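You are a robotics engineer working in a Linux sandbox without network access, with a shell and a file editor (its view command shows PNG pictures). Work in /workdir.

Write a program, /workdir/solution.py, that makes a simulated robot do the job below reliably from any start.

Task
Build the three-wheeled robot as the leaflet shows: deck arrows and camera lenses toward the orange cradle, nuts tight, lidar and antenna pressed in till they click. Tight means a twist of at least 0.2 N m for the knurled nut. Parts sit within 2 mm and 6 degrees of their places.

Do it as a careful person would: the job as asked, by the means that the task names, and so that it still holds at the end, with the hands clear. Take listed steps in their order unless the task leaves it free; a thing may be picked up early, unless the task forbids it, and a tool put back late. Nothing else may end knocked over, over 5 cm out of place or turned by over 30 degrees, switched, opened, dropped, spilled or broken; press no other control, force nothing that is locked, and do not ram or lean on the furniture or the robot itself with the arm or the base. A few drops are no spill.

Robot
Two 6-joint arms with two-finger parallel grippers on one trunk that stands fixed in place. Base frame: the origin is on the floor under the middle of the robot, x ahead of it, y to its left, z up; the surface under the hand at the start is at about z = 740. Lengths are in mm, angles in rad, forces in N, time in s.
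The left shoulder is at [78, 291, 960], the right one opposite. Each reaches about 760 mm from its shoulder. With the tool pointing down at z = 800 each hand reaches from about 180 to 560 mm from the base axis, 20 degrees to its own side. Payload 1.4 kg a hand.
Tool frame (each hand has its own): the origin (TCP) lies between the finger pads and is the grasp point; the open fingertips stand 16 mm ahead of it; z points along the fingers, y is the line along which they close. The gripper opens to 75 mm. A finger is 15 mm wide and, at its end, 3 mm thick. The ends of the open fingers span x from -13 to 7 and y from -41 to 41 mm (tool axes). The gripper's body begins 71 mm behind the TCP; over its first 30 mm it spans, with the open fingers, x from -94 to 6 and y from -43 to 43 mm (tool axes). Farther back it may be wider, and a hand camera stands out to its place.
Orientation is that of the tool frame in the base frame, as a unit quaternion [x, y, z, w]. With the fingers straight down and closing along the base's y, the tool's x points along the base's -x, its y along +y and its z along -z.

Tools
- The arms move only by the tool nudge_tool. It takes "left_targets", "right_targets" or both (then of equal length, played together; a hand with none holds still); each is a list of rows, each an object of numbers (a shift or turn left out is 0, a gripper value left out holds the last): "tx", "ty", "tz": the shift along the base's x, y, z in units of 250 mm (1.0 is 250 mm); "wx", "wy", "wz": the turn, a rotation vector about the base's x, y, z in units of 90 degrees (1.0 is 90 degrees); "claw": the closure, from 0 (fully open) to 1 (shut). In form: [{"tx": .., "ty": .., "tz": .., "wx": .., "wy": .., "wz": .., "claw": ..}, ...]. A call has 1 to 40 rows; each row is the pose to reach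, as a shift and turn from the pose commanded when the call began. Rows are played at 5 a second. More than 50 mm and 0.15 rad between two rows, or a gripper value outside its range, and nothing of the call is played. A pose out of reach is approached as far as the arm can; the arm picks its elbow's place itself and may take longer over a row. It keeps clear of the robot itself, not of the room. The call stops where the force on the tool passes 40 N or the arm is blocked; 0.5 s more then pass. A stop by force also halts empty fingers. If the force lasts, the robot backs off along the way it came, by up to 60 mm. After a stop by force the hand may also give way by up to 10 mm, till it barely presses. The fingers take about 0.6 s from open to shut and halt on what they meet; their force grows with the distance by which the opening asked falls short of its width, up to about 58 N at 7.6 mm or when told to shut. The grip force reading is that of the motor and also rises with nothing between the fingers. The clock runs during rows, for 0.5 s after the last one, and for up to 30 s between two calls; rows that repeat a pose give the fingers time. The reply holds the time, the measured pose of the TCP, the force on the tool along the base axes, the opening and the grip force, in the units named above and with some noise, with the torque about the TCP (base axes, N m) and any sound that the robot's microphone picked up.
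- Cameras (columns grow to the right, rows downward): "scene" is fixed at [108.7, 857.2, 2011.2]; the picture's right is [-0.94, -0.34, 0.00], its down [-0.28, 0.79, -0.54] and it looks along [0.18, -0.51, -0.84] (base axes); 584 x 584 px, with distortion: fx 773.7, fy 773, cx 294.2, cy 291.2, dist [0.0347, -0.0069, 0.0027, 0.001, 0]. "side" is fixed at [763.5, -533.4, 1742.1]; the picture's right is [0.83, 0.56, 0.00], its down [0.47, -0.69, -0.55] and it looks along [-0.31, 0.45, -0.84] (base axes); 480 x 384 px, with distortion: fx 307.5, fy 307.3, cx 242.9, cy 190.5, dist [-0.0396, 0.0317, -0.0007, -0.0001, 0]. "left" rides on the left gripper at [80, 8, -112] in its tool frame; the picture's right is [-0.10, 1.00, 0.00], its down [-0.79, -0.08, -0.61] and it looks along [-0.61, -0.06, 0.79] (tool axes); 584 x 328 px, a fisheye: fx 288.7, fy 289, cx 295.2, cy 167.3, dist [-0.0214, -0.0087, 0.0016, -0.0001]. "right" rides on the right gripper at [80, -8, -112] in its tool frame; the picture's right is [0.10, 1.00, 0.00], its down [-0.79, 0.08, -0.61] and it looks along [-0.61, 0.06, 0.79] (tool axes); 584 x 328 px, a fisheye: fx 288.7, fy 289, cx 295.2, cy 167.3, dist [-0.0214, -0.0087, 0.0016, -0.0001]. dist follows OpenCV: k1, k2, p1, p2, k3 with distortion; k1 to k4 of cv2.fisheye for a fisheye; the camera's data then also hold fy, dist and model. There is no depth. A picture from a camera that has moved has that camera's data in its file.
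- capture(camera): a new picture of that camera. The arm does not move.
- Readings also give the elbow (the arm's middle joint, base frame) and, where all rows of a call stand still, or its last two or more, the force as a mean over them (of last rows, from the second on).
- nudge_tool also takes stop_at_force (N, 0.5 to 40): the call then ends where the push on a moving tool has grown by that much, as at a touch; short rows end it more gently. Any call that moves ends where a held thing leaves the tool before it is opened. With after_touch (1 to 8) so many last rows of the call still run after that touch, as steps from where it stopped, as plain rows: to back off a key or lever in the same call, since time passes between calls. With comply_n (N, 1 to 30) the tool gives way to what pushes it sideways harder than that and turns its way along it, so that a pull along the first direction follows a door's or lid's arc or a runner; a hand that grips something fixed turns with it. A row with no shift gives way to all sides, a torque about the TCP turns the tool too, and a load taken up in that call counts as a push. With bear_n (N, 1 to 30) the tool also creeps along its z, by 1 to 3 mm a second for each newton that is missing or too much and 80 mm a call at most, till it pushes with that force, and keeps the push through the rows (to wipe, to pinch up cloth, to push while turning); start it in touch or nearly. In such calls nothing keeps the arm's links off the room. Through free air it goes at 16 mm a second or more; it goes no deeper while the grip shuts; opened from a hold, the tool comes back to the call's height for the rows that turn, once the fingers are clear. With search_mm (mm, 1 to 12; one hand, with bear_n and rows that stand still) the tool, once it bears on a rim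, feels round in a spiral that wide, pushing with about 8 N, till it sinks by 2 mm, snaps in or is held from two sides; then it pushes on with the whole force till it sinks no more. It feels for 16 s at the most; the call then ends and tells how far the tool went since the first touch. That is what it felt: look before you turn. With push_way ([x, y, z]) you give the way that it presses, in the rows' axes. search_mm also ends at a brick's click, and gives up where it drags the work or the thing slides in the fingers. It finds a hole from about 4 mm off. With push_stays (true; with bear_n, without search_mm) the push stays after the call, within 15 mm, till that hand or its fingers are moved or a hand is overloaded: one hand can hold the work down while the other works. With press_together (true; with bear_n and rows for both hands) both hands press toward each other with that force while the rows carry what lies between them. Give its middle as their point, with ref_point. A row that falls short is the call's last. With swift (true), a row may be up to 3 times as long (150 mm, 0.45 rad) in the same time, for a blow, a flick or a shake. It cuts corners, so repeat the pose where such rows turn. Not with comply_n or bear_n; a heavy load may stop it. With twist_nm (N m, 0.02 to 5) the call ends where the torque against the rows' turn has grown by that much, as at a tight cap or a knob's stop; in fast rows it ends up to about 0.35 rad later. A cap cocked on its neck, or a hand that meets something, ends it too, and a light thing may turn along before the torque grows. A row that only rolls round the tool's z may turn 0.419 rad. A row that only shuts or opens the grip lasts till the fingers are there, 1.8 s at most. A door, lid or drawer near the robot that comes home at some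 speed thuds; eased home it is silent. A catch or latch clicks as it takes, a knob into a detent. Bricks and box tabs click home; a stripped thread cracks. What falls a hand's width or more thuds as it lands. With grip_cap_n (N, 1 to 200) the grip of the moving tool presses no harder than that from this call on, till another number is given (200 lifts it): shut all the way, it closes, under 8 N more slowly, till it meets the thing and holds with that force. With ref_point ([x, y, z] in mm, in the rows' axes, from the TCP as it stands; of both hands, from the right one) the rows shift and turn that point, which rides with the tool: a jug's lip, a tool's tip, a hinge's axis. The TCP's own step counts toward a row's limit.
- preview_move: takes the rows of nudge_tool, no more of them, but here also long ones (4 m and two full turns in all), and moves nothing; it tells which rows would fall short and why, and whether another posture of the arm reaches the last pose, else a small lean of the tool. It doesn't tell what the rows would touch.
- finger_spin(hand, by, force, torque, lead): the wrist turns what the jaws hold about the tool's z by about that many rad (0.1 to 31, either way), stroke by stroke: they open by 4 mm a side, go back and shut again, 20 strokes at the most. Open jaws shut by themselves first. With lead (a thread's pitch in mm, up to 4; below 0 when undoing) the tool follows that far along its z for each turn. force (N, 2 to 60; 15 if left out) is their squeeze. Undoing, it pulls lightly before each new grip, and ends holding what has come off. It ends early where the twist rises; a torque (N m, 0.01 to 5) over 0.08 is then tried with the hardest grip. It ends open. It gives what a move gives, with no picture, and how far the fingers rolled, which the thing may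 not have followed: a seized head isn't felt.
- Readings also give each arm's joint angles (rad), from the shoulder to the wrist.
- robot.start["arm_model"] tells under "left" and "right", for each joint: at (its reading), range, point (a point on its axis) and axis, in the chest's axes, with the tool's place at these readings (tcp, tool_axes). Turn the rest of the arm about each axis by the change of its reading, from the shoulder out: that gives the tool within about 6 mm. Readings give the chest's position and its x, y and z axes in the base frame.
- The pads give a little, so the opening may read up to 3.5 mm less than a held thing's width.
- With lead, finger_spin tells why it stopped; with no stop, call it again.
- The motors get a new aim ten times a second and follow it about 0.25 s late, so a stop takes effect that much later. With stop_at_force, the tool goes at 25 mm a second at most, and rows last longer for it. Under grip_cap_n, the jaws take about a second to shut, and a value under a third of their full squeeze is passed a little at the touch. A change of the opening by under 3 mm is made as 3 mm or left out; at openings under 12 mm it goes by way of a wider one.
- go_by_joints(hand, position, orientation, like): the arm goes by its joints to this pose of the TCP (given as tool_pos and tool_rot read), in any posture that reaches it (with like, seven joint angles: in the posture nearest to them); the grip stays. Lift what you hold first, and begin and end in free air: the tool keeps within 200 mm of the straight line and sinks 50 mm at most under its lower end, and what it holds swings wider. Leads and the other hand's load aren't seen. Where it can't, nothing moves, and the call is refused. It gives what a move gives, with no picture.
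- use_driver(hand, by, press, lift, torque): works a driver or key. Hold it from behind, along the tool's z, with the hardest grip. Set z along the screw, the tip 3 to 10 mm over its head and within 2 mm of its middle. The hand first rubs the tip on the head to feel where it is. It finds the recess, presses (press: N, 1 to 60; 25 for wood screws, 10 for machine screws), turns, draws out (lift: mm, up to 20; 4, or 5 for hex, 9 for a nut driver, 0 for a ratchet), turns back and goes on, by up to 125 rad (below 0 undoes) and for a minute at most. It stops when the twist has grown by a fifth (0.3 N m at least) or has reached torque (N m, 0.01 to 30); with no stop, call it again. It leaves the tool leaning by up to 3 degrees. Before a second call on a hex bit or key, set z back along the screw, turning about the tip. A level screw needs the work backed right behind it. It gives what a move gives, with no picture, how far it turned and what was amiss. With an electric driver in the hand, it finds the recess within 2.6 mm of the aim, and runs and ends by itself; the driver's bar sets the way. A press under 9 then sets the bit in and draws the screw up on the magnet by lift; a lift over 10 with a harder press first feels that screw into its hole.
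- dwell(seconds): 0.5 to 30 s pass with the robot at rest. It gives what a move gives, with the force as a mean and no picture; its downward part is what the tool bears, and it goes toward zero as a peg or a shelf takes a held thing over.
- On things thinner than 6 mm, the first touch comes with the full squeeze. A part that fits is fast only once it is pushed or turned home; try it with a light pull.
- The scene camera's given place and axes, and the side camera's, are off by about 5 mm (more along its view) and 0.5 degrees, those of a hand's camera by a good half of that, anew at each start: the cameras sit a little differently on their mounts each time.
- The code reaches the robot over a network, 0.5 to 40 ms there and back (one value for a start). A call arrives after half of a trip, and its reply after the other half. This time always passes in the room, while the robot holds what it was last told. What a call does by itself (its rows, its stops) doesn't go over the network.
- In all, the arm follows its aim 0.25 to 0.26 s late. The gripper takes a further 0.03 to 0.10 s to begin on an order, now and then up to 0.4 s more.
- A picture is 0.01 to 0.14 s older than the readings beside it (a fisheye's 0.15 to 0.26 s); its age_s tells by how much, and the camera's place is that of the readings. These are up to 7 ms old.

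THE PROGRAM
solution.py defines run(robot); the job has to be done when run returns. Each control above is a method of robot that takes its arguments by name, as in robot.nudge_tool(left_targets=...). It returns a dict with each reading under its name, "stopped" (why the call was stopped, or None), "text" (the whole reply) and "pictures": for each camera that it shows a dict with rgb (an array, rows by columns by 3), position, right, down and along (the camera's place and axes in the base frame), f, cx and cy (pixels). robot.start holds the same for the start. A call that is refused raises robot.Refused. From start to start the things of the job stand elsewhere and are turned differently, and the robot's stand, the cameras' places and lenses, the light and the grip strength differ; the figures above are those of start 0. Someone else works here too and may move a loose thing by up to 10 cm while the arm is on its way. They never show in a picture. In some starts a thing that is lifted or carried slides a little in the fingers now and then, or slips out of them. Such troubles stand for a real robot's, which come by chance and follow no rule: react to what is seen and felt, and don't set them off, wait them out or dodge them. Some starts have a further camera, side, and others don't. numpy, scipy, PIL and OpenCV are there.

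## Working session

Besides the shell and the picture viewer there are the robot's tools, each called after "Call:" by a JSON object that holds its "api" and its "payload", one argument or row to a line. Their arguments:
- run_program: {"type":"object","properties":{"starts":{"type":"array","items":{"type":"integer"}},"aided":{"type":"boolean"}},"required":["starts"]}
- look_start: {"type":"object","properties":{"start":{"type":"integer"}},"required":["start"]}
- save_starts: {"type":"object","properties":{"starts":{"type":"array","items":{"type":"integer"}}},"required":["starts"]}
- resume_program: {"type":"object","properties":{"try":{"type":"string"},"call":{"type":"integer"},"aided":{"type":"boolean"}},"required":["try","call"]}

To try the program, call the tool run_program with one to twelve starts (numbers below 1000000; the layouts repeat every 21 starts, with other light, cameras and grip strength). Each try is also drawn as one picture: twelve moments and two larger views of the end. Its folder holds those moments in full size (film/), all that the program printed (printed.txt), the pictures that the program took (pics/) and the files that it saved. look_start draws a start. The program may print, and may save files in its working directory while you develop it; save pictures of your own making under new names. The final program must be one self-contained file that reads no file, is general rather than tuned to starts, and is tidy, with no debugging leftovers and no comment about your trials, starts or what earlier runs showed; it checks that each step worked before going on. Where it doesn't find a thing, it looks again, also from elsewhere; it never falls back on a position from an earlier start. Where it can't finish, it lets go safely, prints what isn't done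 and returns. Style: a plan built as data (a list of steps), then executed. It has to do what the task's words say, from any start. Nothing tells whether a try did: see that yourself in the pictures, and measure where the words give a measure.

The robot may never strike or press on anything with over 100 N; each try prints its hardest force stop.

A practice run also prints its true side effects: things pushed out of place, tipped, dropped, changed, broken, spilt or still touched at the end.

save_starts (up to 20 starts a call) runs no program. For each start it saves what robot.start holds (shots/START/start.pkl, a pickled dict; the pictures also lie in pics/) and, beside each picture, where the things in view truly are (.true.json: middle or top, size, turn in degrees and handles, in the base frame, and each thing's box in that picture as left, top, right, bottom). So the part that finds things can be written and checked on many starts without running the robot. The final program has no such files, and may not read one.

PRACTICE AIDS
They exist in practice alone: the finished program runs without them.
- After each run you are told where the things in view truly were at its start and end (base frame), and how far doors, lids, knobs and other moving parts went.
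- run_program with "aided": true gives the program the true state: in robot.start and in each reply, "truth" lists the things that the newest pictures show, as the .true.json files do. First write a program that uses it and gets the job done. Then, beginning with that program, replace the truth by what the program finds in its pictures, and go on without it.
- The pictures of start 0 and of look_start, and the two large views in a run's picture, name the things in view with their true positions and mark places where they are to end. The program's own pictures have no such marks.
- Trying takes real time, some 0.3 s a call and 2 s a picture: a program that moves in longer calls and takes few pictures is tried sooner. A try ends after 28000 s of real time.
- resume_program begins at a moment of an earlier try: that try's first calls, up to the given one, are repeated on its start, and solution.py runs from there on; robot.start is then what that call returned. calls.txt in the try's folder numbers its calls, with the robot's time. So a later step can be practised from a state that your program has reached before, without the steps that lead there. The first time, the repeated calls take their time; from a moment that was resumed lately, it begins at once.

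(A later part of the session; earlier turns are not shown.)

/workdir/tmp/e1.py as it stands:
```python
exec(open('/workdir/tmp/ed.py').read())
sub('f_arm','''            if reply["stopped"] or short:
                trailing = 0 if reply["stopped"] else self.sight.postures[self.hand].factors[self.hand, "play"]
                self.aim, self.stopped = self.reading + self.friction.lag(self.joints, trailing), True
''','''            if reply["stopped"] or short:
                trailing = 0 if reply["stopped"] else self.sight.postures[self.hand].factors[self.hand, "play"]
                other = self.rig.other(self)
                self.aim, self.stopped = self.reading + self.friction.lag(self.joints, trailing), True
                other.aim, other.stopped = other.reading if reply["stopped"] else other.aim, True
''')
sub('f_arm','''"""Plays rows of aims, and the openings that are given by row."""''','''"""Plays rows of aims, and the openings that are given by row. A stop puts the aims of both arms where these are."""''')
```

```bash
cd /workdir; sed -i "s/'f_arm'/'f_arm.py'/" tmp/e1.py; python tmp/e1.py; for r in 256 271 262; do grep "stroke\|  swing\|TROUBLE" runs/042_start$r/notes.txt | grep -v "  rub" | grep -A7 "stroke.* 1[68][05].00" | head -12 | cut -c1-200; echo; done
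```

```text
[811 2201s] stroke right 165.00 lowest 3.50 lean 30.00 [ 2.65 -0.    9.09] ((30.00 52.00 53.00 76.00 -30.00 -90.00) (41.00 50.00 56.00 72.00 30.00 86.00))
[819 2210s]   swing 0.00 h 6.67 M (0.07 0.01 -0.03) 37.80 0.10 lag [-0.05  1.75 -1.75  1.43  1.17 -1.73] off [ 5.38  0.46 -1.53]
[820 2220s]   swing 165.00 h 6.67 M (-0.02 0.21 0.07) 25.50 20.80 lag [ 0.6   1.42 -1.35  1.49  0.51  2.33] off [ 4.51  0.25 -1.61]
[821 2229s]   swing 0.00 h 6.26 M (0.08 0.03 -0.05) 37.40 0.00 lag [-0.18  1.63 -1.34  1.13  1.01 -2.13] off [ 6.17  0.85 -0.17]
[822 2239s]   swing 165.00 h 6.26 M (-0.04 0.10 0.06) 25.50 16.50 lag [ 0.53  1.73 -1.77  1.73  0.11  2.31] off [ 5.04 -0.14 -0.71]
[823 2248s]   swing 0.00 h 5.84 M (0.06 -0.02 -0.06) 37.40 0.20 lag [-0.07  1.91 -1.82  1.56  0.91 -1.85] off [ 5.    0.4  -0.11]
[826 2259s]   swing 165.00 h 5.54 M (-0.06 0.14 0.09) 25.50 16.50 lag [ 0.47  1.53 -1.29  1.43  0.4   2.47] off [ 3.91  0.23 -0.83]
[827 2268s]   swing 0.00 h 5.13 M (0.03 0.02 -0.02) 37.40 0.10 lag [-0.27  1.65 -1.18  0.91  1.3  -1.34] off [7.78 0.55 0.86]
--
[838 2326s] stroke right 165.00 lowest 3.50 lean 30.00 [ 2.65 -0.    9.09] ((30.00 52.00 53.00 75.00 -30.00 -90.00) (41.00 50.00 56.00 72.00 30.00 86.00))
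[846 2337s]   swing 0.00 h 4.40 M (0.07 0.00 -0.09) 37.80 0.00 lag [-0.33  1.72 -1.59  1.69  1.2  -2.06] off [ 7.81 -0.39 -0.45]
[847 2347s]   swing 165.00 h 4.40 M (-0.03 0.15 0.06) 25.50 16.50 lag [ 0.71  1.27 -0.98  1.07 -0.03  2.39] off [ 6.62 -0.25 -0.63]

[652 1402s] stroke left 180.00 lowest 0.33 lean 22.50 [2.03 0.   9.4 ] ((-32.00 54.00 48.00 79.00 -22.00 -92.00) (-26.00 55.00 46.00 81.00 23.00 95.00))
[660 1412s]   swing 0.00 h 6.15 M (0.06 -0.04 -0.04) 37.20 0.00 lag [-0.49  1.45 -0.82  1.52  0.91 -2.3 ] off [ 8.99 -2.19  1.74]
[661 1419s] TROUBLE the left arm was stopped: stopped in row 6 (left hand): the held thing left the tool; the commanded pose is now the measured one 
[665 1427s] stroke left 165.00 lowest 0.30 lean 22.50 [2.03 0.   9.4 ] ((-32.00 54.00 49.00 79.00 -22.00 -92.00) (-26.00 50.00 56.00 71.00 23.00 78.00))
[673 1437s]   swing 0.00 h 6.21 M (0.04 -0.02 -0.04) 37.50 0.00 lag [-0.21  1.41 -1.14  1.22  0.87 -2.04] off [ 7.32  0.2  -0.02]
[674 1445s]   swing 165.00 h 6.21 M (0.04 0.00 0.03) 25.50 11.00 lag [ 0.77  1.34 -1.23  1.7  -0.4   2.18] off [ 7.66 -0.25 -0.42]
[675 1451s]   swing 0.00 h 5.80 M (0.05 -0.06 -0.03) 37.50 0.00 lag [-0.23  0.94  0.32  0.69  1.31 -2.12] off [ 8.31 -2.89  3.17]
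[676 1458s] TROUBLE the left arm was stopped: stopped in row 6 (left hand): the held thing left the tool; the commanded pose is now the measured one 
[680 1465s] stroke left 120.00 lowest 0.28 lean 22.50 [2.03 0.   9.4 ] ((-31.00 45.00 65.00 60.00 -19.00 -59.00) (-26.00 46.00 64.00 61.00 21.00 62.00))
[688 1474s]   swing 0.00 h 5.86 M (-0.06 0.01 -0.06) 37.50 0.00 lag [-0.44  1.48 -1.13  0.97 -0.86 -1.42] off [1.15 0.44 1.29]
[689 1481s]   swing 120.00 h 5.86 M (0.06 -0.04 0.07) 26.00 14.60 lag [ 0.57  1.17 -0.59  0.77  0.93  2.24] off [ 2.32 -0.12  1.44]

[952 2376s] stroke left 165.00 lowest 3.50 lean 30.00 [2.65 0.   9.09] ((-26.00 48.00 59.00 70.00 -30.00 -85.00) (-15.00 51.00 55.00 75.00 30.00 91.00))
[960 2384s]   swing 0.00 h 6.31 M (-0.07 -0.04 -0.03) 37.80 0.10 lag [-0.28  1.71 -2.29  1.61 -0.56 -1.87] off [ 1.94  1.14 -1.2 ]
[961 2394s]   swing 165.00 h 6.31 M (0.06 0.03 0.05) 26.30 13.20 lag [ 0.27  1.98 -2.41  1.21 -0.89  2.5 ] off [ 6.36 -4.06  0.28]
[962 2403s]   swing 0.00 h 5.90 M (0.03 -0.02 -0.07) 37.40 0.20 lag [-0.44  1.64 -1.81  1.58  0.45 -2.45] off [5.15 0.5  1.88]
[963 2414s] TROUBLE the left arm was stopped: stopped in row 12 (left hand): the held thing left the tool; the commanded pose is now the measured one 
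[967 2423s] stroke left 165.00 lowest 3.50 lean 30.00 [2.65 0.   9.09] ((-26.00 49.00 59.00 70.00 -30.00 -85.00) (-14.00 51.00 55.00 75.00 30.00 91.00))
[978 2434s]   swing 0.00 h 5.98 M (-0.05 0.03 -0.04) 37.40 0.00 lag [-0.27  1.52 -1.81  1.62 -0.16 -1.95] off [ 3.41 -0.24 -0.12]
[979 2444s]   swing 165.00 h 5.98 M (0.06 0.03 0.06) 25.60 11.50 lag [ 0.46  1.49 -1.27  0.28 -1.39  2.95] off [ 9.29 -4.13  1.72]
[980 2453s]   swing 0.00 h 5.57 M (0.04 -0.03 -0.04) 37.40 0.00 lag [-0.42  1.79 -1.8   1.2   0.55 -1.44] off [5.11 1.02 3.13]
[981 2464s] TROUBLE the left arm was stopped: stopped in row 11 (left hand): the held thing left the tool; the commanded pose is now the measured one 
[985 2469s] stroke left 120.00 lowest 3.50 lean 37.50 [3.23 0.   8.7 ] ((-28.00 49.00 60.00 70.00 -37.00 -88.00) (-14.00 31.00 92.00 28.00 26.00 39.00))
[993 2479s]   swing 0.00 h 5.54 M (0.08 -0.06 -0.08) 37.40 0.10 lag [ 0.04  1.65 -1.94  1.59  0.96 -1.68] off [ 5.44  1.63 -0.34]
```

```bash
cd /workdir; cat src/a_math.py; sed -n 1,200p src/c_parts.py
```

```text
"""Builds the three-wheeled robot of the leaflet with two soft arms.

Every part has a model of convex solids. Fitting these models to the edges in the pictures tells where
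the parts are and, in the same filter, how far the arms truly are from their readings. A planner picks
hand and grasp so that both the pick and the seat can be reached, by way of the bench where need be.
PLAN lists the leaflet's steps; each is checked by eye and by feel before the next one begins.
Lengths are in mm, angles in rad unless a name or a call says degrees.
"""
import itertools
from contextlib import suppress
from dataclasses import dataclass

import cv2
import numpy as np
from numpy import radians
from numpy.lib.stride_tricks import sliding_window_view
from numpy.linalg import norm
from scipy.spatial import ConvexHull
from scipy.spatial.distance import cdist
from scipy.spatial.transform import Rotation

BENCH = 740.0
UP = np.array([0.0, 0.0, 1.0])
HANDS = ("left", "right")


# ---------------------------------------------------------------- poses

def pose(rotation=np.eye(3), at=(0, 0, 0)):
    rotation, at = np.asarray(rotation, float), np.asarray(at, float)
    out = np.zeros(np.broadcast_shapes(rotation.shape[:-2], at.shape[:-1]) + (4, 4))
    out[..., :3, :3], out[..., :3, 3], out[..., 3, 3] = rotation, at, 1
    return out


def turn(axis, angle):
    """The pose (or poses) turned about x, y or z."""
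    angle = np.asarray(angle, float)
    i, j = {"x": (1, 2), "y": (2, 0), "z": (0, 1)}[axis]
    out = np.tile(np.eye(4), angle.shape + (1, 1))
    out[..., i, i] = out[..., j, j] = np.cos(angle)
    out[..., j, i], out[..., i, j] = np.sin(angle), -np.sin(angle)
    return out


def shift(x=0.0, y=0.0, z=0.0):
    return pose(at=np.stack(np.broadcast_arrays(x, y, z), -1))


def inverse(frame):
    back = np.swapaxes(frame[..., :3, :3], -1, -2)
    return pose(back, -(back @ frame[..., :3, 3:])[..., 0])


def carry(frame, points):
    """Points of a frame (or of each of several) in the frame's parent."""
    return np.asarray(points, float) @ np.swapaxes(frame[..., :3, :3], -1, -2) + (
        frame[..., None, :3, 3] if frame.ndim > 2 else frame[:3, 3])


def spin(vector):
    return Rotation.from_rotvec(vector).as_matrix()


def twisted(frame, twist):
    """The frame shifted by twist[:3] and turned about its own origin by twist[3:], in its parent's axes."""
    return pose(spin(twist[..., 3:]) @ frame[:3, :3], frame[:3, 3] + twist[..., :3])


def twist_between(start, end):
    return np.r_[end[:3, 3] - start[:3, 3], Rotation.from_matrix(end[:3, :3] @ start[:3, :3].T).as_rotvec()]


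def twist_at(offset):
    """Takes a twist to a point that lies at this offset from the twist's own."""
    out = np.eye(6)
    out[:3, 3:] = np.cross(np.eye(3), offset).T
    return out


def twist_axes(frame):
    return np.kron(np.eye(2), frame[:3, :3])


def unit(vectors):
    return vectors / np.maximum(norm(vectors, axis=-1, keepdims=True), 1e-12)


def spread(*sigmas):
    """Covariance of a pose from its spread in x, y, z (mm) and about x, y, z (degrees)."""
    return np.diag(np.r_[sigmas[:3], radians(sigmas[3:])] ** 2)


# ---------------------------------------------------------------- arm geometry

SIDE = {"left": -1, "right": 1}
JOINT_LOW = np.array([-2.55, -1.535, 0.035, -1.535, -1.535, -2.059])
JOINT_HIGH = np.array([2.55, 2.059, 3.054, 1.535, 1.535, 2.059])
LINKS = np.array([(0, 0, 0), (20, 0, 0), (0, 0, 264), (-60, 0, 245), (0, 0, 74), (0, 0, 0), (44, 0, 166.3)], float)
JOINT_AXES = "zyyyxz"


def arm_base(hand):
    return np.array([60.0, -300.0 * SIDE[hand], 960.0])


def arm_frames(hand, joints, longer=0):
    """The frames of the six joints and of the tool, with an upper arm that is this much longer than drawn."""
    frame, frames = pose(at=arm_base(hand)), []
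    for k, axis in enumerate(JOINT_AXES):
        frame = frame @ pose(at=LINKS[k] + UP * longer * (k == 2)) @ turn(axis, joints[..., k])
        frames.append(frame)
    return frames + [frame @ pose(at=LINKS[6])]


def tool_at(hand, joints, longer=0):
    return arm_frames(hand, joints, longer)[-1]


def jacobian(hand, joints, point, longer=0):
    frames = arm_frames(hand, joints, longer)
    axes = np.array([frame[:3, "xyz".index(axis)] for frame, axis in zip(frames, JOINT_AXES)])
    levers = point - np.array([frame[:3, 3] for frame in frames[:6]])
    return np.vstack([np.cross(axes, levers).T, axes.T])


def joints_for(hand, tool, longer=0):
    """Joint angles for tool poses; nan where the arm is too short."""
    wrist = tool[..., :3, 3] - tool[..., :3, :3] @ LINKS[6] - arm_base(hand)
    heading = np.arctan2(wrist[..., 1], wrist[..., 0])
    m = turn("z", -heading) @ tool
    pitch = np.arctan2(m[..., 0, 2], m[..., 2, 2]) % (2 * np.pi)
    out = np.hypot(wrist[..., 0], wrist[..., 1]) - LINKS[1, 0] - LINKS[4, 2] * np.sin(pitch)
    high = wrist[..., 2] - LINKS[4, 2] * np.cos(pitch)
    upper, fore = norm(LINKS[2]) + longer, norm(LINKS[3])
    cosine = (out ** 2 + high ** 2 - upper ** 2 - fore ** 2) / (2 * upper * fore)
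    bend = np.arccos(np.where(abs(cosine) <= 1, cosine, np.nan))
    shoulder = np.arctan2(out, high) - np.arctan2(fore * np.sin(bend), upper + fore * np.cos(bend))
    elbow = bend + np.arctan2(-LINKS[3, 0], LINKS[3, 2])
    return np.stack([heading, shoulder, elbow, pitch - shoulder - elbow,
                     -np.arcsin(np.clip(m[..., 1, 2], -1, 1)), np.arctan2(m[..., 1, 0], m[..., 1, 1])], -1)


def gravity_load(hand, joints):
    """Roughly the arm's own weight on each joint, N m."""
    frames = arm_frames(hand, joints)
    masses = [(1, 1.4, (0, 0, 132)), (2, 1.0, (-45, 0, 125)), (3, 0.45, (45, 0, 65)), (5, 0.9, (3, 0, 50))]
    load = np.zeros(6)
    for link, mass, middle in masses:
        load[:link + 1] -= 0.00981 * mass * jacobian(hand, joints, carry(frames[link], middle))[2, :link + 1]
    return load


# ---------------------------------------------------------------- the kit, the station and the hand

STUD_OUT, STUD_TOP = 66.0, 131.0
THIRDS = turn("z", np.arange(3) * 2 * np.pi / 3)
STATION = turn("z", np.pi)
LYING = turn("y", np.pi / 2)
BENCH_AREA = np.array([(-235, -620), (465, 615)])
DECK_RACKS = np.array([(45, 235, 12), (45, -235, 12)])


def hexagon(far, near):
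    half = (near - far / 2) / np.sin(np.pi / 3)
    return np.vstack(carry(THIRDS, [(far, -half, 0), (far, half, 0)]))[:, :2]


def cradle(material):
    return [box(xs, (side * inner, side * 22.2), (29.9, 41.3), material) for side in (-1, 1)
            for xs, inner in (((59.9, 96.2), 18.7), ((59.9, 63.3), 14.1), ((92.7, 96.2), 14.1))]


def rim(middle, half_x, half_y, top, material):
    """A rectangular frame on a deck, given by its inner half sizes."""
    wall = 2.25
    x0, x1, y = middle - half_x, middle + half_x, half_y + wall
    return [box(xs, ys, (3.5, top), material) for xs, ys in (
        ((x0 - wall, x0), (-y, y)), ((x1, x1 + wall), (-y, y)),
        ((x0 - wall, x1 + wall), (half_y, y)), ((x0 - wall, x1 + wall), (-y, -half_y)))]


def deck(material, arrows):
    solids = [cylinder(86.05, 0, 3.5, material, sides=72),
              *threefold([cylinder(3.25, 1, 3.55, "hole", (-STUD_OUT, 0), sides=12)])]
    for x, y in arrows:
        solids += [prism([(x, y - 13.2), (x, y + 13.2), (x + 15.6, y)], 1, 3.6, "orange"),
                   box((x - 10.3, x), (y - 4.8, y + 4.8), (1, 3.6), "orange")]
    return solids


def rollers():
    """The two staggered rows of barrels round a wheel's hub."""
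    barrel = np.vstack([cylinder(5.1, 0, end, "rubber", top_radius=3.5, sides=12)[0] for end in (-8.2, 8.2)])
    return [(carry(turn("x", k * np.pi / 6) @ shift((35.7, 25.9)[k % 2], 22), barrel), "rubber") for k in range(12)]


def spacer(half, material):
    return [cylinder(7, -half, half, material), cylinder(3.05, -half - 0.05, half + 0.05, "hole", sides=12)]


# Sections of a finger: z, x from, x to, gap to the pad's plane, thickness at the front and at the back.
FINGER = np.array([(14.3, -4.6, 6.6, 0, 2.7, 2), (-12.4, -28.9, 6.6, 0.35, 7.5, 3), (-40, -60, 7.1, 2.1, 18.4, 7)])


def finger(side):
    sections = [[(front, side * gap, z), (front, side * thick, z), (back, side * gap, z), (back, side * thin, z)]
                for z, back, front, gap, thick, thin in FINGER]
    return [(np.array(a + b), "gripper") for a, b in zip(sections, sections[1:])]


def racks():
    """The racks on the bench, from the middle of the jig, in which the chassis' orange cradle points along -x."""
    solids = [box((-158, -121), (165, 385), (0, 16), "fixture"), box((-188, -163), (-406, -135), (0, 6), "fixture"),
              box((-20, 110), (-408, -372), (0, 14.5), "fixture"), box((-25, 115), (-418, -360), (0, 4), "fixture")]
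    solids += [box((-5, 95), (y - 5, y + 5), (0, 12), "fixture") for y in (-280, -190, 190, 280)]
    solids += [cylinder(2.5, 6, 20, "steel", (-175, -155 - 46 * k), sides=8) for k in range(6)]
    return solids


CHASSIS = [prism(hexagon(96.7, 80), 25.9, 29.9, "plate"), *cradle("orange"), *threefold(cradle("black"))[6:],
           *threefold([cylinder(2.85, 29.9, 130.6, "steel", (-STUD_OUT, 0), sides=16)])]
JIG = [prism(hexagon(92.7, 75.8), 0, 25.9, "wood"),
       *threefold([box((-89.8, -81), (-14.75, 14.75), (26.4, 33.4), "dark"), box((-89.8, -75.8), (-14.75, 14.75), (0, 26.4), "wood")])]
SOLIDS = {
    "station": CHASSIS + JIG,
    "chassis": CHASSIS,
    "jig": JIG,
    "racks": racks(),
    "trunk": [box((-80, 167), (-433, 433), (798, 861), "unknown"), box((-80, 110), (-300, 300), (0, 798), "unknown"),
              cylinder(32, 861, 1900, "unknown", (-48, 0), sides=8),
              *(cylinder(46, 861, 985, "unknown", arm_base(hand)[:2], sides=8) for hand in HANDS)],
    "leaflet": [box((0, 192), (-210, 210), (0, 3), "paper"),
                *moved(turn("y", radians(29.5)), [box((0, 3), (-210, 210), (1, 303), "paper")]),
                (np.array([(x, y, z) for x, z in ((6, 3), (190, 3), (125, 210)) for y in (-140, 140)], float), "unknown")],
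    "drive": [box((-13.55, 13.55), (-17.55, 17.55), (-14.45, 14.45), "alloy"),
              *moved(LYING, [cylinder(11.9, -43.7, -13.55, "steel"), cylinder(11.9, -51.5, -43.7, "black"),
                             cylinder(18.2, 21.1, 40.5, "blue")]), *rollers()],
    "short": spacer(15, "ink"),
    "long": spacer(25, "red"),
    "lower": [*deck("teal", [(-12.8, -62.2), (-12.8, 62.2)]), *rim(-8.1, 18.95, 36.95, 16, "rim"),
              *rim(52.1, 17.95, 28.95, 11, "rim")],
    "upper": [*deck("white", [(-27.5, -50.1)]), *rim(57.9, 12.9, 33.9, 11, "black"),
              cylinder(18.5, 3.5, 17, "black", sides=32), cylinder(10.1, 3.5, 17.05, "hole"),
              cylinder(7.5, 3.5, 12.6, "brass", (-30.2, 52)), cylinder(3.6, 3.5, 12.65, "hole", (-30.2, 52), sides=12)],
    "nut": [cylinder(13.1, 6.3, 17, "brass"), cylinder(5.9, 0, 6.3, "brass"), cylinder(2.8, -0.05, 17.05, "hole", sides=12)],
    "battery": [box((-17.65, 17.65), (-35.5, 35.5), (0, 30), "yellow"), box((-12, 12), (-25, 25), (1, 30.1), "label")],
    "computer": [box((-16.5, 16.5), (-27.6, 27.6), (0, 16.7), "purple"), box((-12.9, 12.9), (-22.5, 22.5), (16.7, 22), "fins")],
    "stereo": [box((-11.3, 11.3), (-32.3, 32.3), (0, 27.95), "case"), box((-11.25, 11.25), (-32.25, 32.25), (1, 28), "fixture"),
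               box((0, 11.4), (-30, 30), (10.9, 25.5), "black")],
    "lidar": [cylinder(9.1, 0, 8.3, "black"), cylinder(24.65, 8.3, 22.3, "dark", sides=32),
              cylinder(23.1, 22.3, 43.35, "black", sides=32), cylinder(23.05, 23, 43.4, "dark", sides=32)],
    "antenna": [cylinder(3.2, -8, 0, "brass", sides=12), cylinder(6.2, 0, 24.4, "black", sides=16),
                cylinder(4.6, 24.4, 78, "black", top_radius=3.6, sides=16)],
    "finger+": finger(1),
    "finger-": finger(-1),
    "palm": [box((-98, 10), (-66, 66), (-75, -38), "unknown"), cylinder(33, -260, -75, "unknown", (-44, 0), sides=8),
             box((-20, 68), (-12, 12), (-122, -106), "unknown")],
}
SHAPES = {kind: Shape(solids) for kind, solids in SOLIDS.items()}

UPRIGHT = np.eye(4)[None]
SIDES = (*turn("x", radians([90, 270])), *turn("y", radians([90, 270])))
TUMBLES = (*SIDES, turn("x", np.pi))
ROUND = turn("z", np.arange(24) * np.pi / 12)
HALF_TURNS = turn("z", np.array([0, np.pi]))
ROUND_BOTH_WAYS = np.concatenate([ROUND, ROUND @ turn("x", np.pi)])


@dataclass
class Kind:
    """What the bodies of one shape have in common: how they stand, the turns that don't matter, how they may fall."""
    name: str
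    stances: np.ndarray
    turns: np.ndarray
    tumbles: tuple = ()
    tilts: float = radians(2)
    raised: float = 1.0
    swing: float = np.pi


KINDS = {
    "station": Kind("chassis in its jig", STATION[None], UPRIGHT),
    "leaflet": Kind("leaflet", UPRIGHT, UPRIGHT, tilts=radians(0.01), raised=0, swing=0.6),
    "lower": Kind("lower deck", UPRIGHT, UPRIGHT, tilts=radians(6)),
    "upper": Kind("upper deck", UPRIGHT, UPRIGHT, tilts=radians(6)),
    "battery": Kind("battery", UPRIGHT, HALF_TURNS, TUMBLES),
    "computer": Kind("computer", UPRIGHT, HALF_TURNS, TUMBLES),
    "drive": Kind("drive unit", turn("y", radians([-11.3, -11.3, -11.3, 0])) @ turn("x", radians([0, -16, 16, 0])),
                  UPRIGHT, tuple(turn("y", radians(-11.3)) @ SIDES[:2]), radians(9)),
    "lidar": Kind("lidar", turn("y", radians([0, 27])), ROUND, TUMBLES[::2], radians(5)),
    "antenna": Kind("antenna", np.array([np.eye(4), turn("y", radians(91))]), ROUND),
    "long": Kind("long spacer", np.array([np.eye(4), LYING]), ROUND_BOTH_WAYS, tilts=radians(6)),
    "nut": Kind("nut", UPRIGHT, ROUND, TUMBLES[::2]),
    "stereo": Kind("stereo camera", UPRIGHT, UPRIGHT, TUMBLES),
    "short": Kind("short spacer", np.array([np.eye(4), LYING]), ROUND_BOTH_WAYS, tilts=radians(6)),
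}


def finger_balls():
    """Balls (x, y, z, radius) that fill the finger on the side of +y, its pad at y = 0."""
    balls = []
    for z in (14.5, 11, 7, 3, -2, -8, -15, -23, -32, -42, -52):
        back = np.interp(-z, (-16, 12.4, 40, 52), (-5, -29, -60, -96))
        radius = np.interp(-z, (-16, 12.4, 40, 52), (1.5, 3.7, 9.2, 12))
        count = int((7 - back - 2 * radius) / max(4, 1.5 * radius)) + 2
        balls += [(x, radius, z, radius) for x in np.linspace(back + radius, 7 - radius, count)]
    return np.array(balls)


FINGER_BALLS = finger_balls()
PALM_BALLS = np.array([(x, y, -66, 12) for x in np.linspace(-85, -2, 6) for y in np.linspace(-32, 32, 5)]
                      + [(x, y, -88, 14) for x in np.linspace(-80, -8, 4) for y in (-29, 0, 29)]
                      + [(-44, 0, z, 31) for z in (-110, -135, -165)] + [(x, 0, -114, 7) for x in range(0, 70, 12)])


def hand_balls(hand, opening):
    """Balls that fill a hand, in its tool frame. They swell away from the tips, where the hand's place is less sure."""
    one = FINGER_BALLS + (0, opening / 2, 0, 0)
    balls = np.vstack([one, one * (1, -1, 1, 1), PALM_BALLS, (82, -8 * SIDE[hand], -115, 16)])
    balls[:, 3] += 0.025 * np.maximum(np.hypot(balls[:, 0], balls[:, 2]) - 30, 0)
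    return balls


def link_balls(hand, joints):
    """Balls along the wrist and the arm, in the base frame."""
    frames = arm_frames(hand, joints)
    along = [(3, [(-64, 0, 72, 40), (0, 0, 30, 38), (0, 0, 0, 42)]),
             (2, [(0, 0, 0, 50), (-55, 0, 45, 52), *((-60, 0, z, 44) for z in (100, 150, 200))]),
             (1, [(0, 0, 264 * u, 48) for u in (0.55, 0.78)])]
    return np.concatenate([placed(frames[link], np.array(balls, float)) for link, balls in along], -2)


def placed(frame, balls):
    middles = carry(frame, balls[:, :3])
    return np.concatenate([middles, np.broadcast_to(balls[:, 3:], middles.shape[:-1] + (1,))], -1)
```

```bash
cd /workdir; sed -n 95,300p src/d_vision.py
```

```text
    def span(self, name):
        return slice(6 * self.slots[name], 6 * self.slots[name] + 6)

    def put(self, name, value, cov, follows=None):
        """(Re)defines a block whose error is noise of this covariance plus a linear map of other blocks' errors."""
        if name not in self.slots:
            self.slots[name] = min(set(range(len(self.slots) + 1)) - set(self.slots.values()))
            self.cov = np.pad(self.cov, (0, max(0, 6 * self.slots[name] + 6 - len(self.cov))))
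        mapping = self.matrix(follows or {})
        cross, span = mapping @ self.cov, self.span(name)
        self.cov[span], self.cov[:, span] = cross, cross.T
        self.cov[span, span] = cross @ mapping.T + cov
        self.values[name] = value

    def loosen(self, name, cov):
        self.cov[self.span(name), self.span(name)] += cov

    def drop(self, name):
        self.slots.pop(name, None)
        self.values.pop(name, None)

    def matrix(self, parts):
        out = np.zeros((6, len(self.cov)))
        for name, part in parts.items():
            out[:, self.span(name)] += part
        return out

    def observe(self, matrix, surprise, noise):
        """Takes in a measurement of a linear map of the error."""
        cross = self.cov @ matrix.T
        gain = cross @ np.linalg.inv(matrix @ cross + noise)
        self.values = self.stepped(self.values, gain @ surprise)
        self.cov -= gain @ cross.T

    def stepped(self, values, step):
        return {name: twisted(value, step[self.span(name)]) if value.ndim == 2 else value + step[self.span(name)]
                for name, value in values.items()}


@dataclass(eq=False)
class Body:
    """A rigid thing. Its pose is a block of the belief, in the base frame or in that of the hand that holds it."""
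    kind: str
    shape: Shape
    hand: str = None
    seated: bool = False

    @property
    def name(self):
        return KINDS[self.kind].name


@dataclass
class Posture:
    """An arm as it was read, and the factors by which the blocks of its error model turn its joints."""
    hand: str
    joints: np.ndarray
    tool: np.ndarray
    factors: dict


@dataclass
class Edges:
    """Points on a body's visible edges, with the edges found across each of them in a picture."""
    index: np.ndarray
    pixels: np.ndarray
    normals: np.ndarray
    slopes: np.ndarray
    steps: np.ndarray
    filters: np.ndarray
    trust: np.ndarray
    offsets: np.ndarray = None
    scores: np.ndarray = None


class Sight:
    """Keeps the belief about arms, cameras and bodies, and corrects it from pictures."""

    def __init__(self):
        self.belief, self.bodies, self.postures, self.openings = Belief(), [], {}, {}
        self.bench_colours, self.station = {}, shift(470, 0, BENCH)
        self.random = np.random.default_rng(1)
        self.fingers = {}
        for hand in HANDS:
            for block, (mean, sigma) in JOINT_ERRORS.items():
                self.belief.put((hand, block), radians(mean), np.diag(radians(sigma) ** 2))
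            self.belief.put((hand, "base"), pose(at=arm_base(hand)) @ turn("y", radians(-0.85)), BUILD_ERRORS["base"])
            self.belief.put((hand, "length"), np.zeros(6), BUILD_ERRORS["length"])
            self.belief.put((hand, "mount"), np.eye(4), spread(1.8, 1.8, 3.5, 0.25, 0.25, 0.25))
            self.fingers[hand] = [Body(kind, SHAPES[kind], hand) for kind in ("finger+", "finger-", "palm")]
        self.add("trunk", np.eye(4), np.zeros((6, 6)))

    # ---- arms and cameras

    def read(self, hand, joints, opening):
        """Takes in an arm's readings. The part of its error that follows no rule fades as its joints move."""
        old = self.postures.get(hand)
        play = np.zeros(6)
        if old:
            travel = joints - old.joints
            travel *= abs(travel) > 0.0015
            play = np.clip(old.factors[hand, "play"] + travel / 0.004, -1, 1)
            keep = np.exp(-abs(travel) / 0.25 - norm(travel) / 1.0 - 0.05 * (travel != 0))
            block = hand, "rest"
            self.belief.put(block, self.belief.values[block] * keep,
                            np.diag(radians(JOINT_ERRORS["rest"][1]) ** 2 * (1 - keep ** 2)), {block: np.diag(keep)})
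        self.postures[hand] = Posture(hand, joints, tool_at(hand, joints), self.factors(hand, joints, play))
        self.openings[hand] = opening
        for body, side in zip(self.fingers[hand], (0.5, -0.5, 0)):
            self.belief.put(body, shift(y=side * opening), spread(0.1, 0.3, 0.1, 0.02, 0.02, 0.02))

    @staticmethod
    def factors(hand, joints, play):
        return {(hand, "zero"): np.ones(6), (hand, "sag"): gravity_load(hand, joints),
                (hand, "play"): play, (hand, "rest"): np.ones(6)}

    def joint_error(self, factors):
        return sum(self.belief.values[block] * factor for block, factor in factors.items())

    def take(self, camera, data):
        picture = Picture(camera, data)
        if camera in HANDS:
            now = self.postures[camera]
            rest = camera, "rest"
            self.belief.put(picture, self.belief.values[rest], np.diag(radians([0.02] * 6) ** 2), {rest: np.eye(6)})
            factors = {picture if block == rest else block: factor for block, factor in now.factors.items()}
            picture.posture = Posture(camera, now.joints, picture.read_pose, factors)
            picture.fingers = [(body.shape, inverse(picture.read_pose) @ now.tool @ self.belief.values[body])
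                               for body in self.fingers[camera]]
        elif camera not in self.belief.values:
            self.belief.put(camera, np.eye(4), spread(5, 5, 8, 0.5, 0.5, 0.5))
        others = [hand for hand in HANDS if hand != camera]
        picture.hands = [(body.shape, self.where(body)) for hand in others for body in self.fingers[hand]]
        picture.links = np.vstack([link_balls(hand, self.joints(hand)) for hand in others])
        picture.balance(self.bench_colour(picture))
        return picture

    def bench_colour(self, picture):
        pixels = np.stack(np.meshgrid(*(np.arange(6, n, 12) for n in picture.size)), -1).reshape(-1, 2)
        pixels = pixels[picture.shows(pixels)]
        _, material, _ = self.cast(picture, picture.rays(pixels))
        colours = picture.rgb[pixels[:, 1], pixels[:, 0]][material == MATERIAL["bench"]].astype(float)
        if len(colours) > 40:
            level = colours.sum(1)
            middling = (level >= np.percentile(level, 35)) & (level <= np.percentile(level, 70))
            self.bench_colours[picture.camera] = np.median(colours[middling], axis=0) + 1
        return self.bench_colours.get(picture.camera, np.full(3, 125.0))

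    def true_frame(self, posture, local=np.eye(4)):
        """Where a frame that rides on the tool truly is, and how that depends on the blocks."""
        hand, joints, longer = posture.hand, posture.joints + self.joint_error(posture.factors), self.longer(posture.hand)
        frame, stand = tool_at(hand, joints, longer) @ inverse(tool_at(hand, posture.joints)) @ posture.tool, self.stand(hand)
        slopes = twist_axes(stand) @ jacobian(hand, joints, (frame @ local)[:3, 3], longer)
        parts = {block: slopes * factor for block, factor in posture.factors.items()}
        parts[hand, "base"] = twist_at((stand @ frame @ local - self.belief.values[hand, "base"])[:3, 3])
        parts[hand, "length"] = np.pad((turn("z", joints[0]) @ turn("y", joints[1]))[:3, 2:3], ((0, 3), (0, 5)))
        return stand @ frame, parts

    def doubt(self, hand, share):
        """Takes back this share of what has been learnt about the arm."""
        for block, cov in {**BUILD_ERRORS, "zero": np.diag(radians(JOINT_ERRORS["zero"][1]) ** 2)}.items():
            self.belief.loosen((hand, block), share * cov)

    def longer(self, hand):
        return self.belief.values[hand, "length"][0]

    def stand(self, hand):
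        """Takes poses from where the arm should stand to where it does."""
        return self.belief.values[hand, "base"] @ pose(at=-arm_base(hand))

    def joints(self, hand):
        """The arm's true joint angles."""
        return self.postures[hand].joints + self.joint_error(self.postures[hand].factors)

    def linked(self, thing):
        """Pose of a body or of a picture's camera in the base frame, and its slopes by the blocks."""
        if isinstance(thing, Picture):
            block = (thing.camera, "mount") if thing.posture else thing.camera
            local = self.belief.values[block]
            parent, parts = self.true_frame(thing.posture, local) if thing.posture else (thing.read_pose, {})
        else:
            block, local = thing, self.belief.values[thing]
            parent, parts = self.true_frame(self.postures[thing.hand], local) if thing.hand else (np.eye(4), {})
        return parent @ local, {**parts, block: twist_axes(parent)}

    def where(self, thing):
        return self.linked(thing)[0]

    def tool(self, hand):
        return self.true_frame(self.postures[hand])[0]

    def relation(self, body, other):
        """Matrix from the belief's error to the body's twist against another thing, about the body's origin."""
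        (frame, parts), (other_frame, other_parts) = self.linked(body), self.linked(other)
        offset = frame[:3, 3] - other_frame[:3, 3]
        return self.belief.matrix(parts) - twist_at(offset) @ self.belief.matrix(other_parts)

    # ---- bodies

    def add(self, kind, frame, cov, follows=None):
        body = Body(kind, SHAPES[kind])
        self.bodies.append(body)
        self.belief.put(body, frame, cov, follows)
        return body

    def forget(self, thing):
```

```bash
cd /workdir; for r in 261 262 265; do grep "stroke\|  swing\|TROUBLE\|height\|tighten" runs/042_start$r/notes.txt | grep -v "  rub" | grep -B7 "TROUBLE the fingers catch" | cut -c1-200; echo; done
```

```text
[1515 3367s] height 5.34
[1516 3375s]   swing 105.00 h 5.34 M (0.09 0.09 0.11) 25.70 15.40 lag [ 0.04  2.03 -2.04  1.95  1.29  2.05] off [-2.25  0.08  2.46]
[1517 3383s]   swing 0.00 h 5.08 M (-0.03 0.03 -0.06) 37.60 0.10 lag [-0.05  1.94 -1.01  2.74 -0.77 -1.84] off [ 1.43 -5.04  8.94]
[1518 3393s]   swing 105.00 h 5.08 M (0.02 0.04 0.12) 25.70 15.70 lag [ 0.11  2.56 -2.58  2.3   1.32  2.5 ] off [-2.28 -0.06  5.4 ]
[1519 3402s]   swing 0.00 h 4.82 M (-0.07 0.04 -0.09) 37.60 0.00 lag [-0.11  1.92 -0.87  2.56 -0.99 -1.75] off [ 1.46 -5.02  9.13]
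[1520 3412s]   swing 105.00 h 4.82 M (0.05 0.05 0.08) 25.70 15.90 lag [ 0.04  1.69 -1.    0.99  1.08  2.09] off [-2.5  -0.04  4.6 ]
[1521 3420s]   swing 0.00 h 4.56 M (-0.02 -0.04 -0.05) 37.60 0.10 lag [ 0.03  1.58 -0.34  2.43 -0.6  -1.75] off [ 1.69 -6.16  9.16]
[1521 3420s] TROUBLE the fingers catch on something beside the nut 

[1016 2555s]   swing 75.00 h 4.29 M (-0.10 0.07 0.08) 25.90 13.00 lag [ 0.21 -1.81  0.79 -0.74  1.41  2.28] off [ 1.5   2.36 -1.87]
[1017 2561s]   swing 0.00 h 4.10 M (0.06 -0.06 -0.07) 37.80 0.10 lag [-0.06  1.38 -1.32  1.26  1.23 -1.81] off [ 5.53 -0.18  0.51]
[1018 2567s]   swing 75.00 h 4.10 M (-0.04 0.10 0.08) 25.60 11.80 lag [ 0.26 -1.79  0.99 -0.09  1.48  1.72] off [4.83 1.91 1.13]
[1019 2573s]   swing 0.00 h 3.91 M (0.04 -0.01 -0.03) 37.40 0.10 lag [-0.07  1.59 -1.6   1.84  1.45 -2.22] off [ 6.2  -1.12  1.34]
[1021 2574s] height 3.64
[1022 2581s]   swing 75.00 h 3.64 M (0.00 0.06 0.11) 25.60 9.90 lag [ 0.1  -1.99  0.81  0.82  1.92  2.28] off [6.42 1.9  0.52]
[1023 2586s]   swing 0.00 h 3.45 M (-0.02 -0.01 -0.04) 37.10 0.00 lag [ 0.74  2.19  0.01  3.56  1.15 -1.82] off [ -1.77 -16.92  13.1 ]
[1023 2586s] TROUBLE the fingers catch on something beside the nut 
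[1026 2596s] stroke left 75.00 lowest 3.50 lean 37.50 [ 3.23  0.   12.2 ] ((-29.00 49.00 60.00 70.00 -37.00 -88.00) (-21.00 26.00 102.00 15.00 -3.00 -5.00))
[1034 2606s]   swing 0.00 h 3.71 M (0.06 -0.06 -0.05) 37.10 0.00 lag [ 0.13  1.64 -1.82  1.55  0.92 -1.73] off [ 4.71  0.68 -0.48]
[1035 2612s]   swing 75.00 h 3.71 M (-0.06 0.09 0.13) 26.30 14.60 lag [ 0.29 -1.91  0.55  0.53  1.57  2.02] off [ 4.75  2.09 -1.41]
[1036 2618s]   swing 0.00 h 3.53 M (0.02 0.00 -0.05) 37.10 0.20 lag [ 0.37  2.6  -1.21  3.93  1.46 -1.73] off [  3.19 -13.7   11.72]
[1036 2618s] TROUBLE the fingers catch on something beside the nut 

[1054 2893s] stroke left 75.00 lowest 2.34 lean 45.00 [ 3.75  0.   11.75] ((-32.00 48.00 65.00 70.00 -44.00 -92.00) (-22.00 20.00 115.00 1.00 -4.00 -5.00))
[1062 2900s]   swing 28.50 h 0.31 M (0.02 0.04 0.08) 37.60 0.00 lag [ 0.53 -1.66  1.09 -0.97  1.23  0.73] off [ 0.82 -1.    2.15]
[1064 2902s]   swing 46.50 h 0.31 M (0.06 0.02 0.10) 37.60 0.00 lag [ 0.59 -1.57  0.78 -0.76  1.25  1.02] off [ 0.73 -0.75  0.61]
[1065 2904s]   swing 28.50 h 0.31 M (-0.03 -0.01 -0.05) 37.60 0.00 lag [-0.41  1.63 -1.9   2.43 -1.2  -1.88] off [ 1.16 -2.01  1.49]
[1067 2913s]   swing 46.50 h 0.31 M (-0.17 -0.05 0.14) 25.70 31.50 lag [ 0.3  -1.33  0.5  -0.61  1.26  2.59] off [1.4  0.37 1.13]
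[1067 2913s] tighten 0.04
[1070 2922s]   swing 0.00 h 0.31 M (-0.03 -0.05 -0.08) 37.60 0.10 lag [ 0.23  2.43 -1.05  4.54  1.45 -1.55] off [  3.78 -15.03   9.32]
[1070 2922s] TROUBLE the fingers catch on something beside the nut 
```

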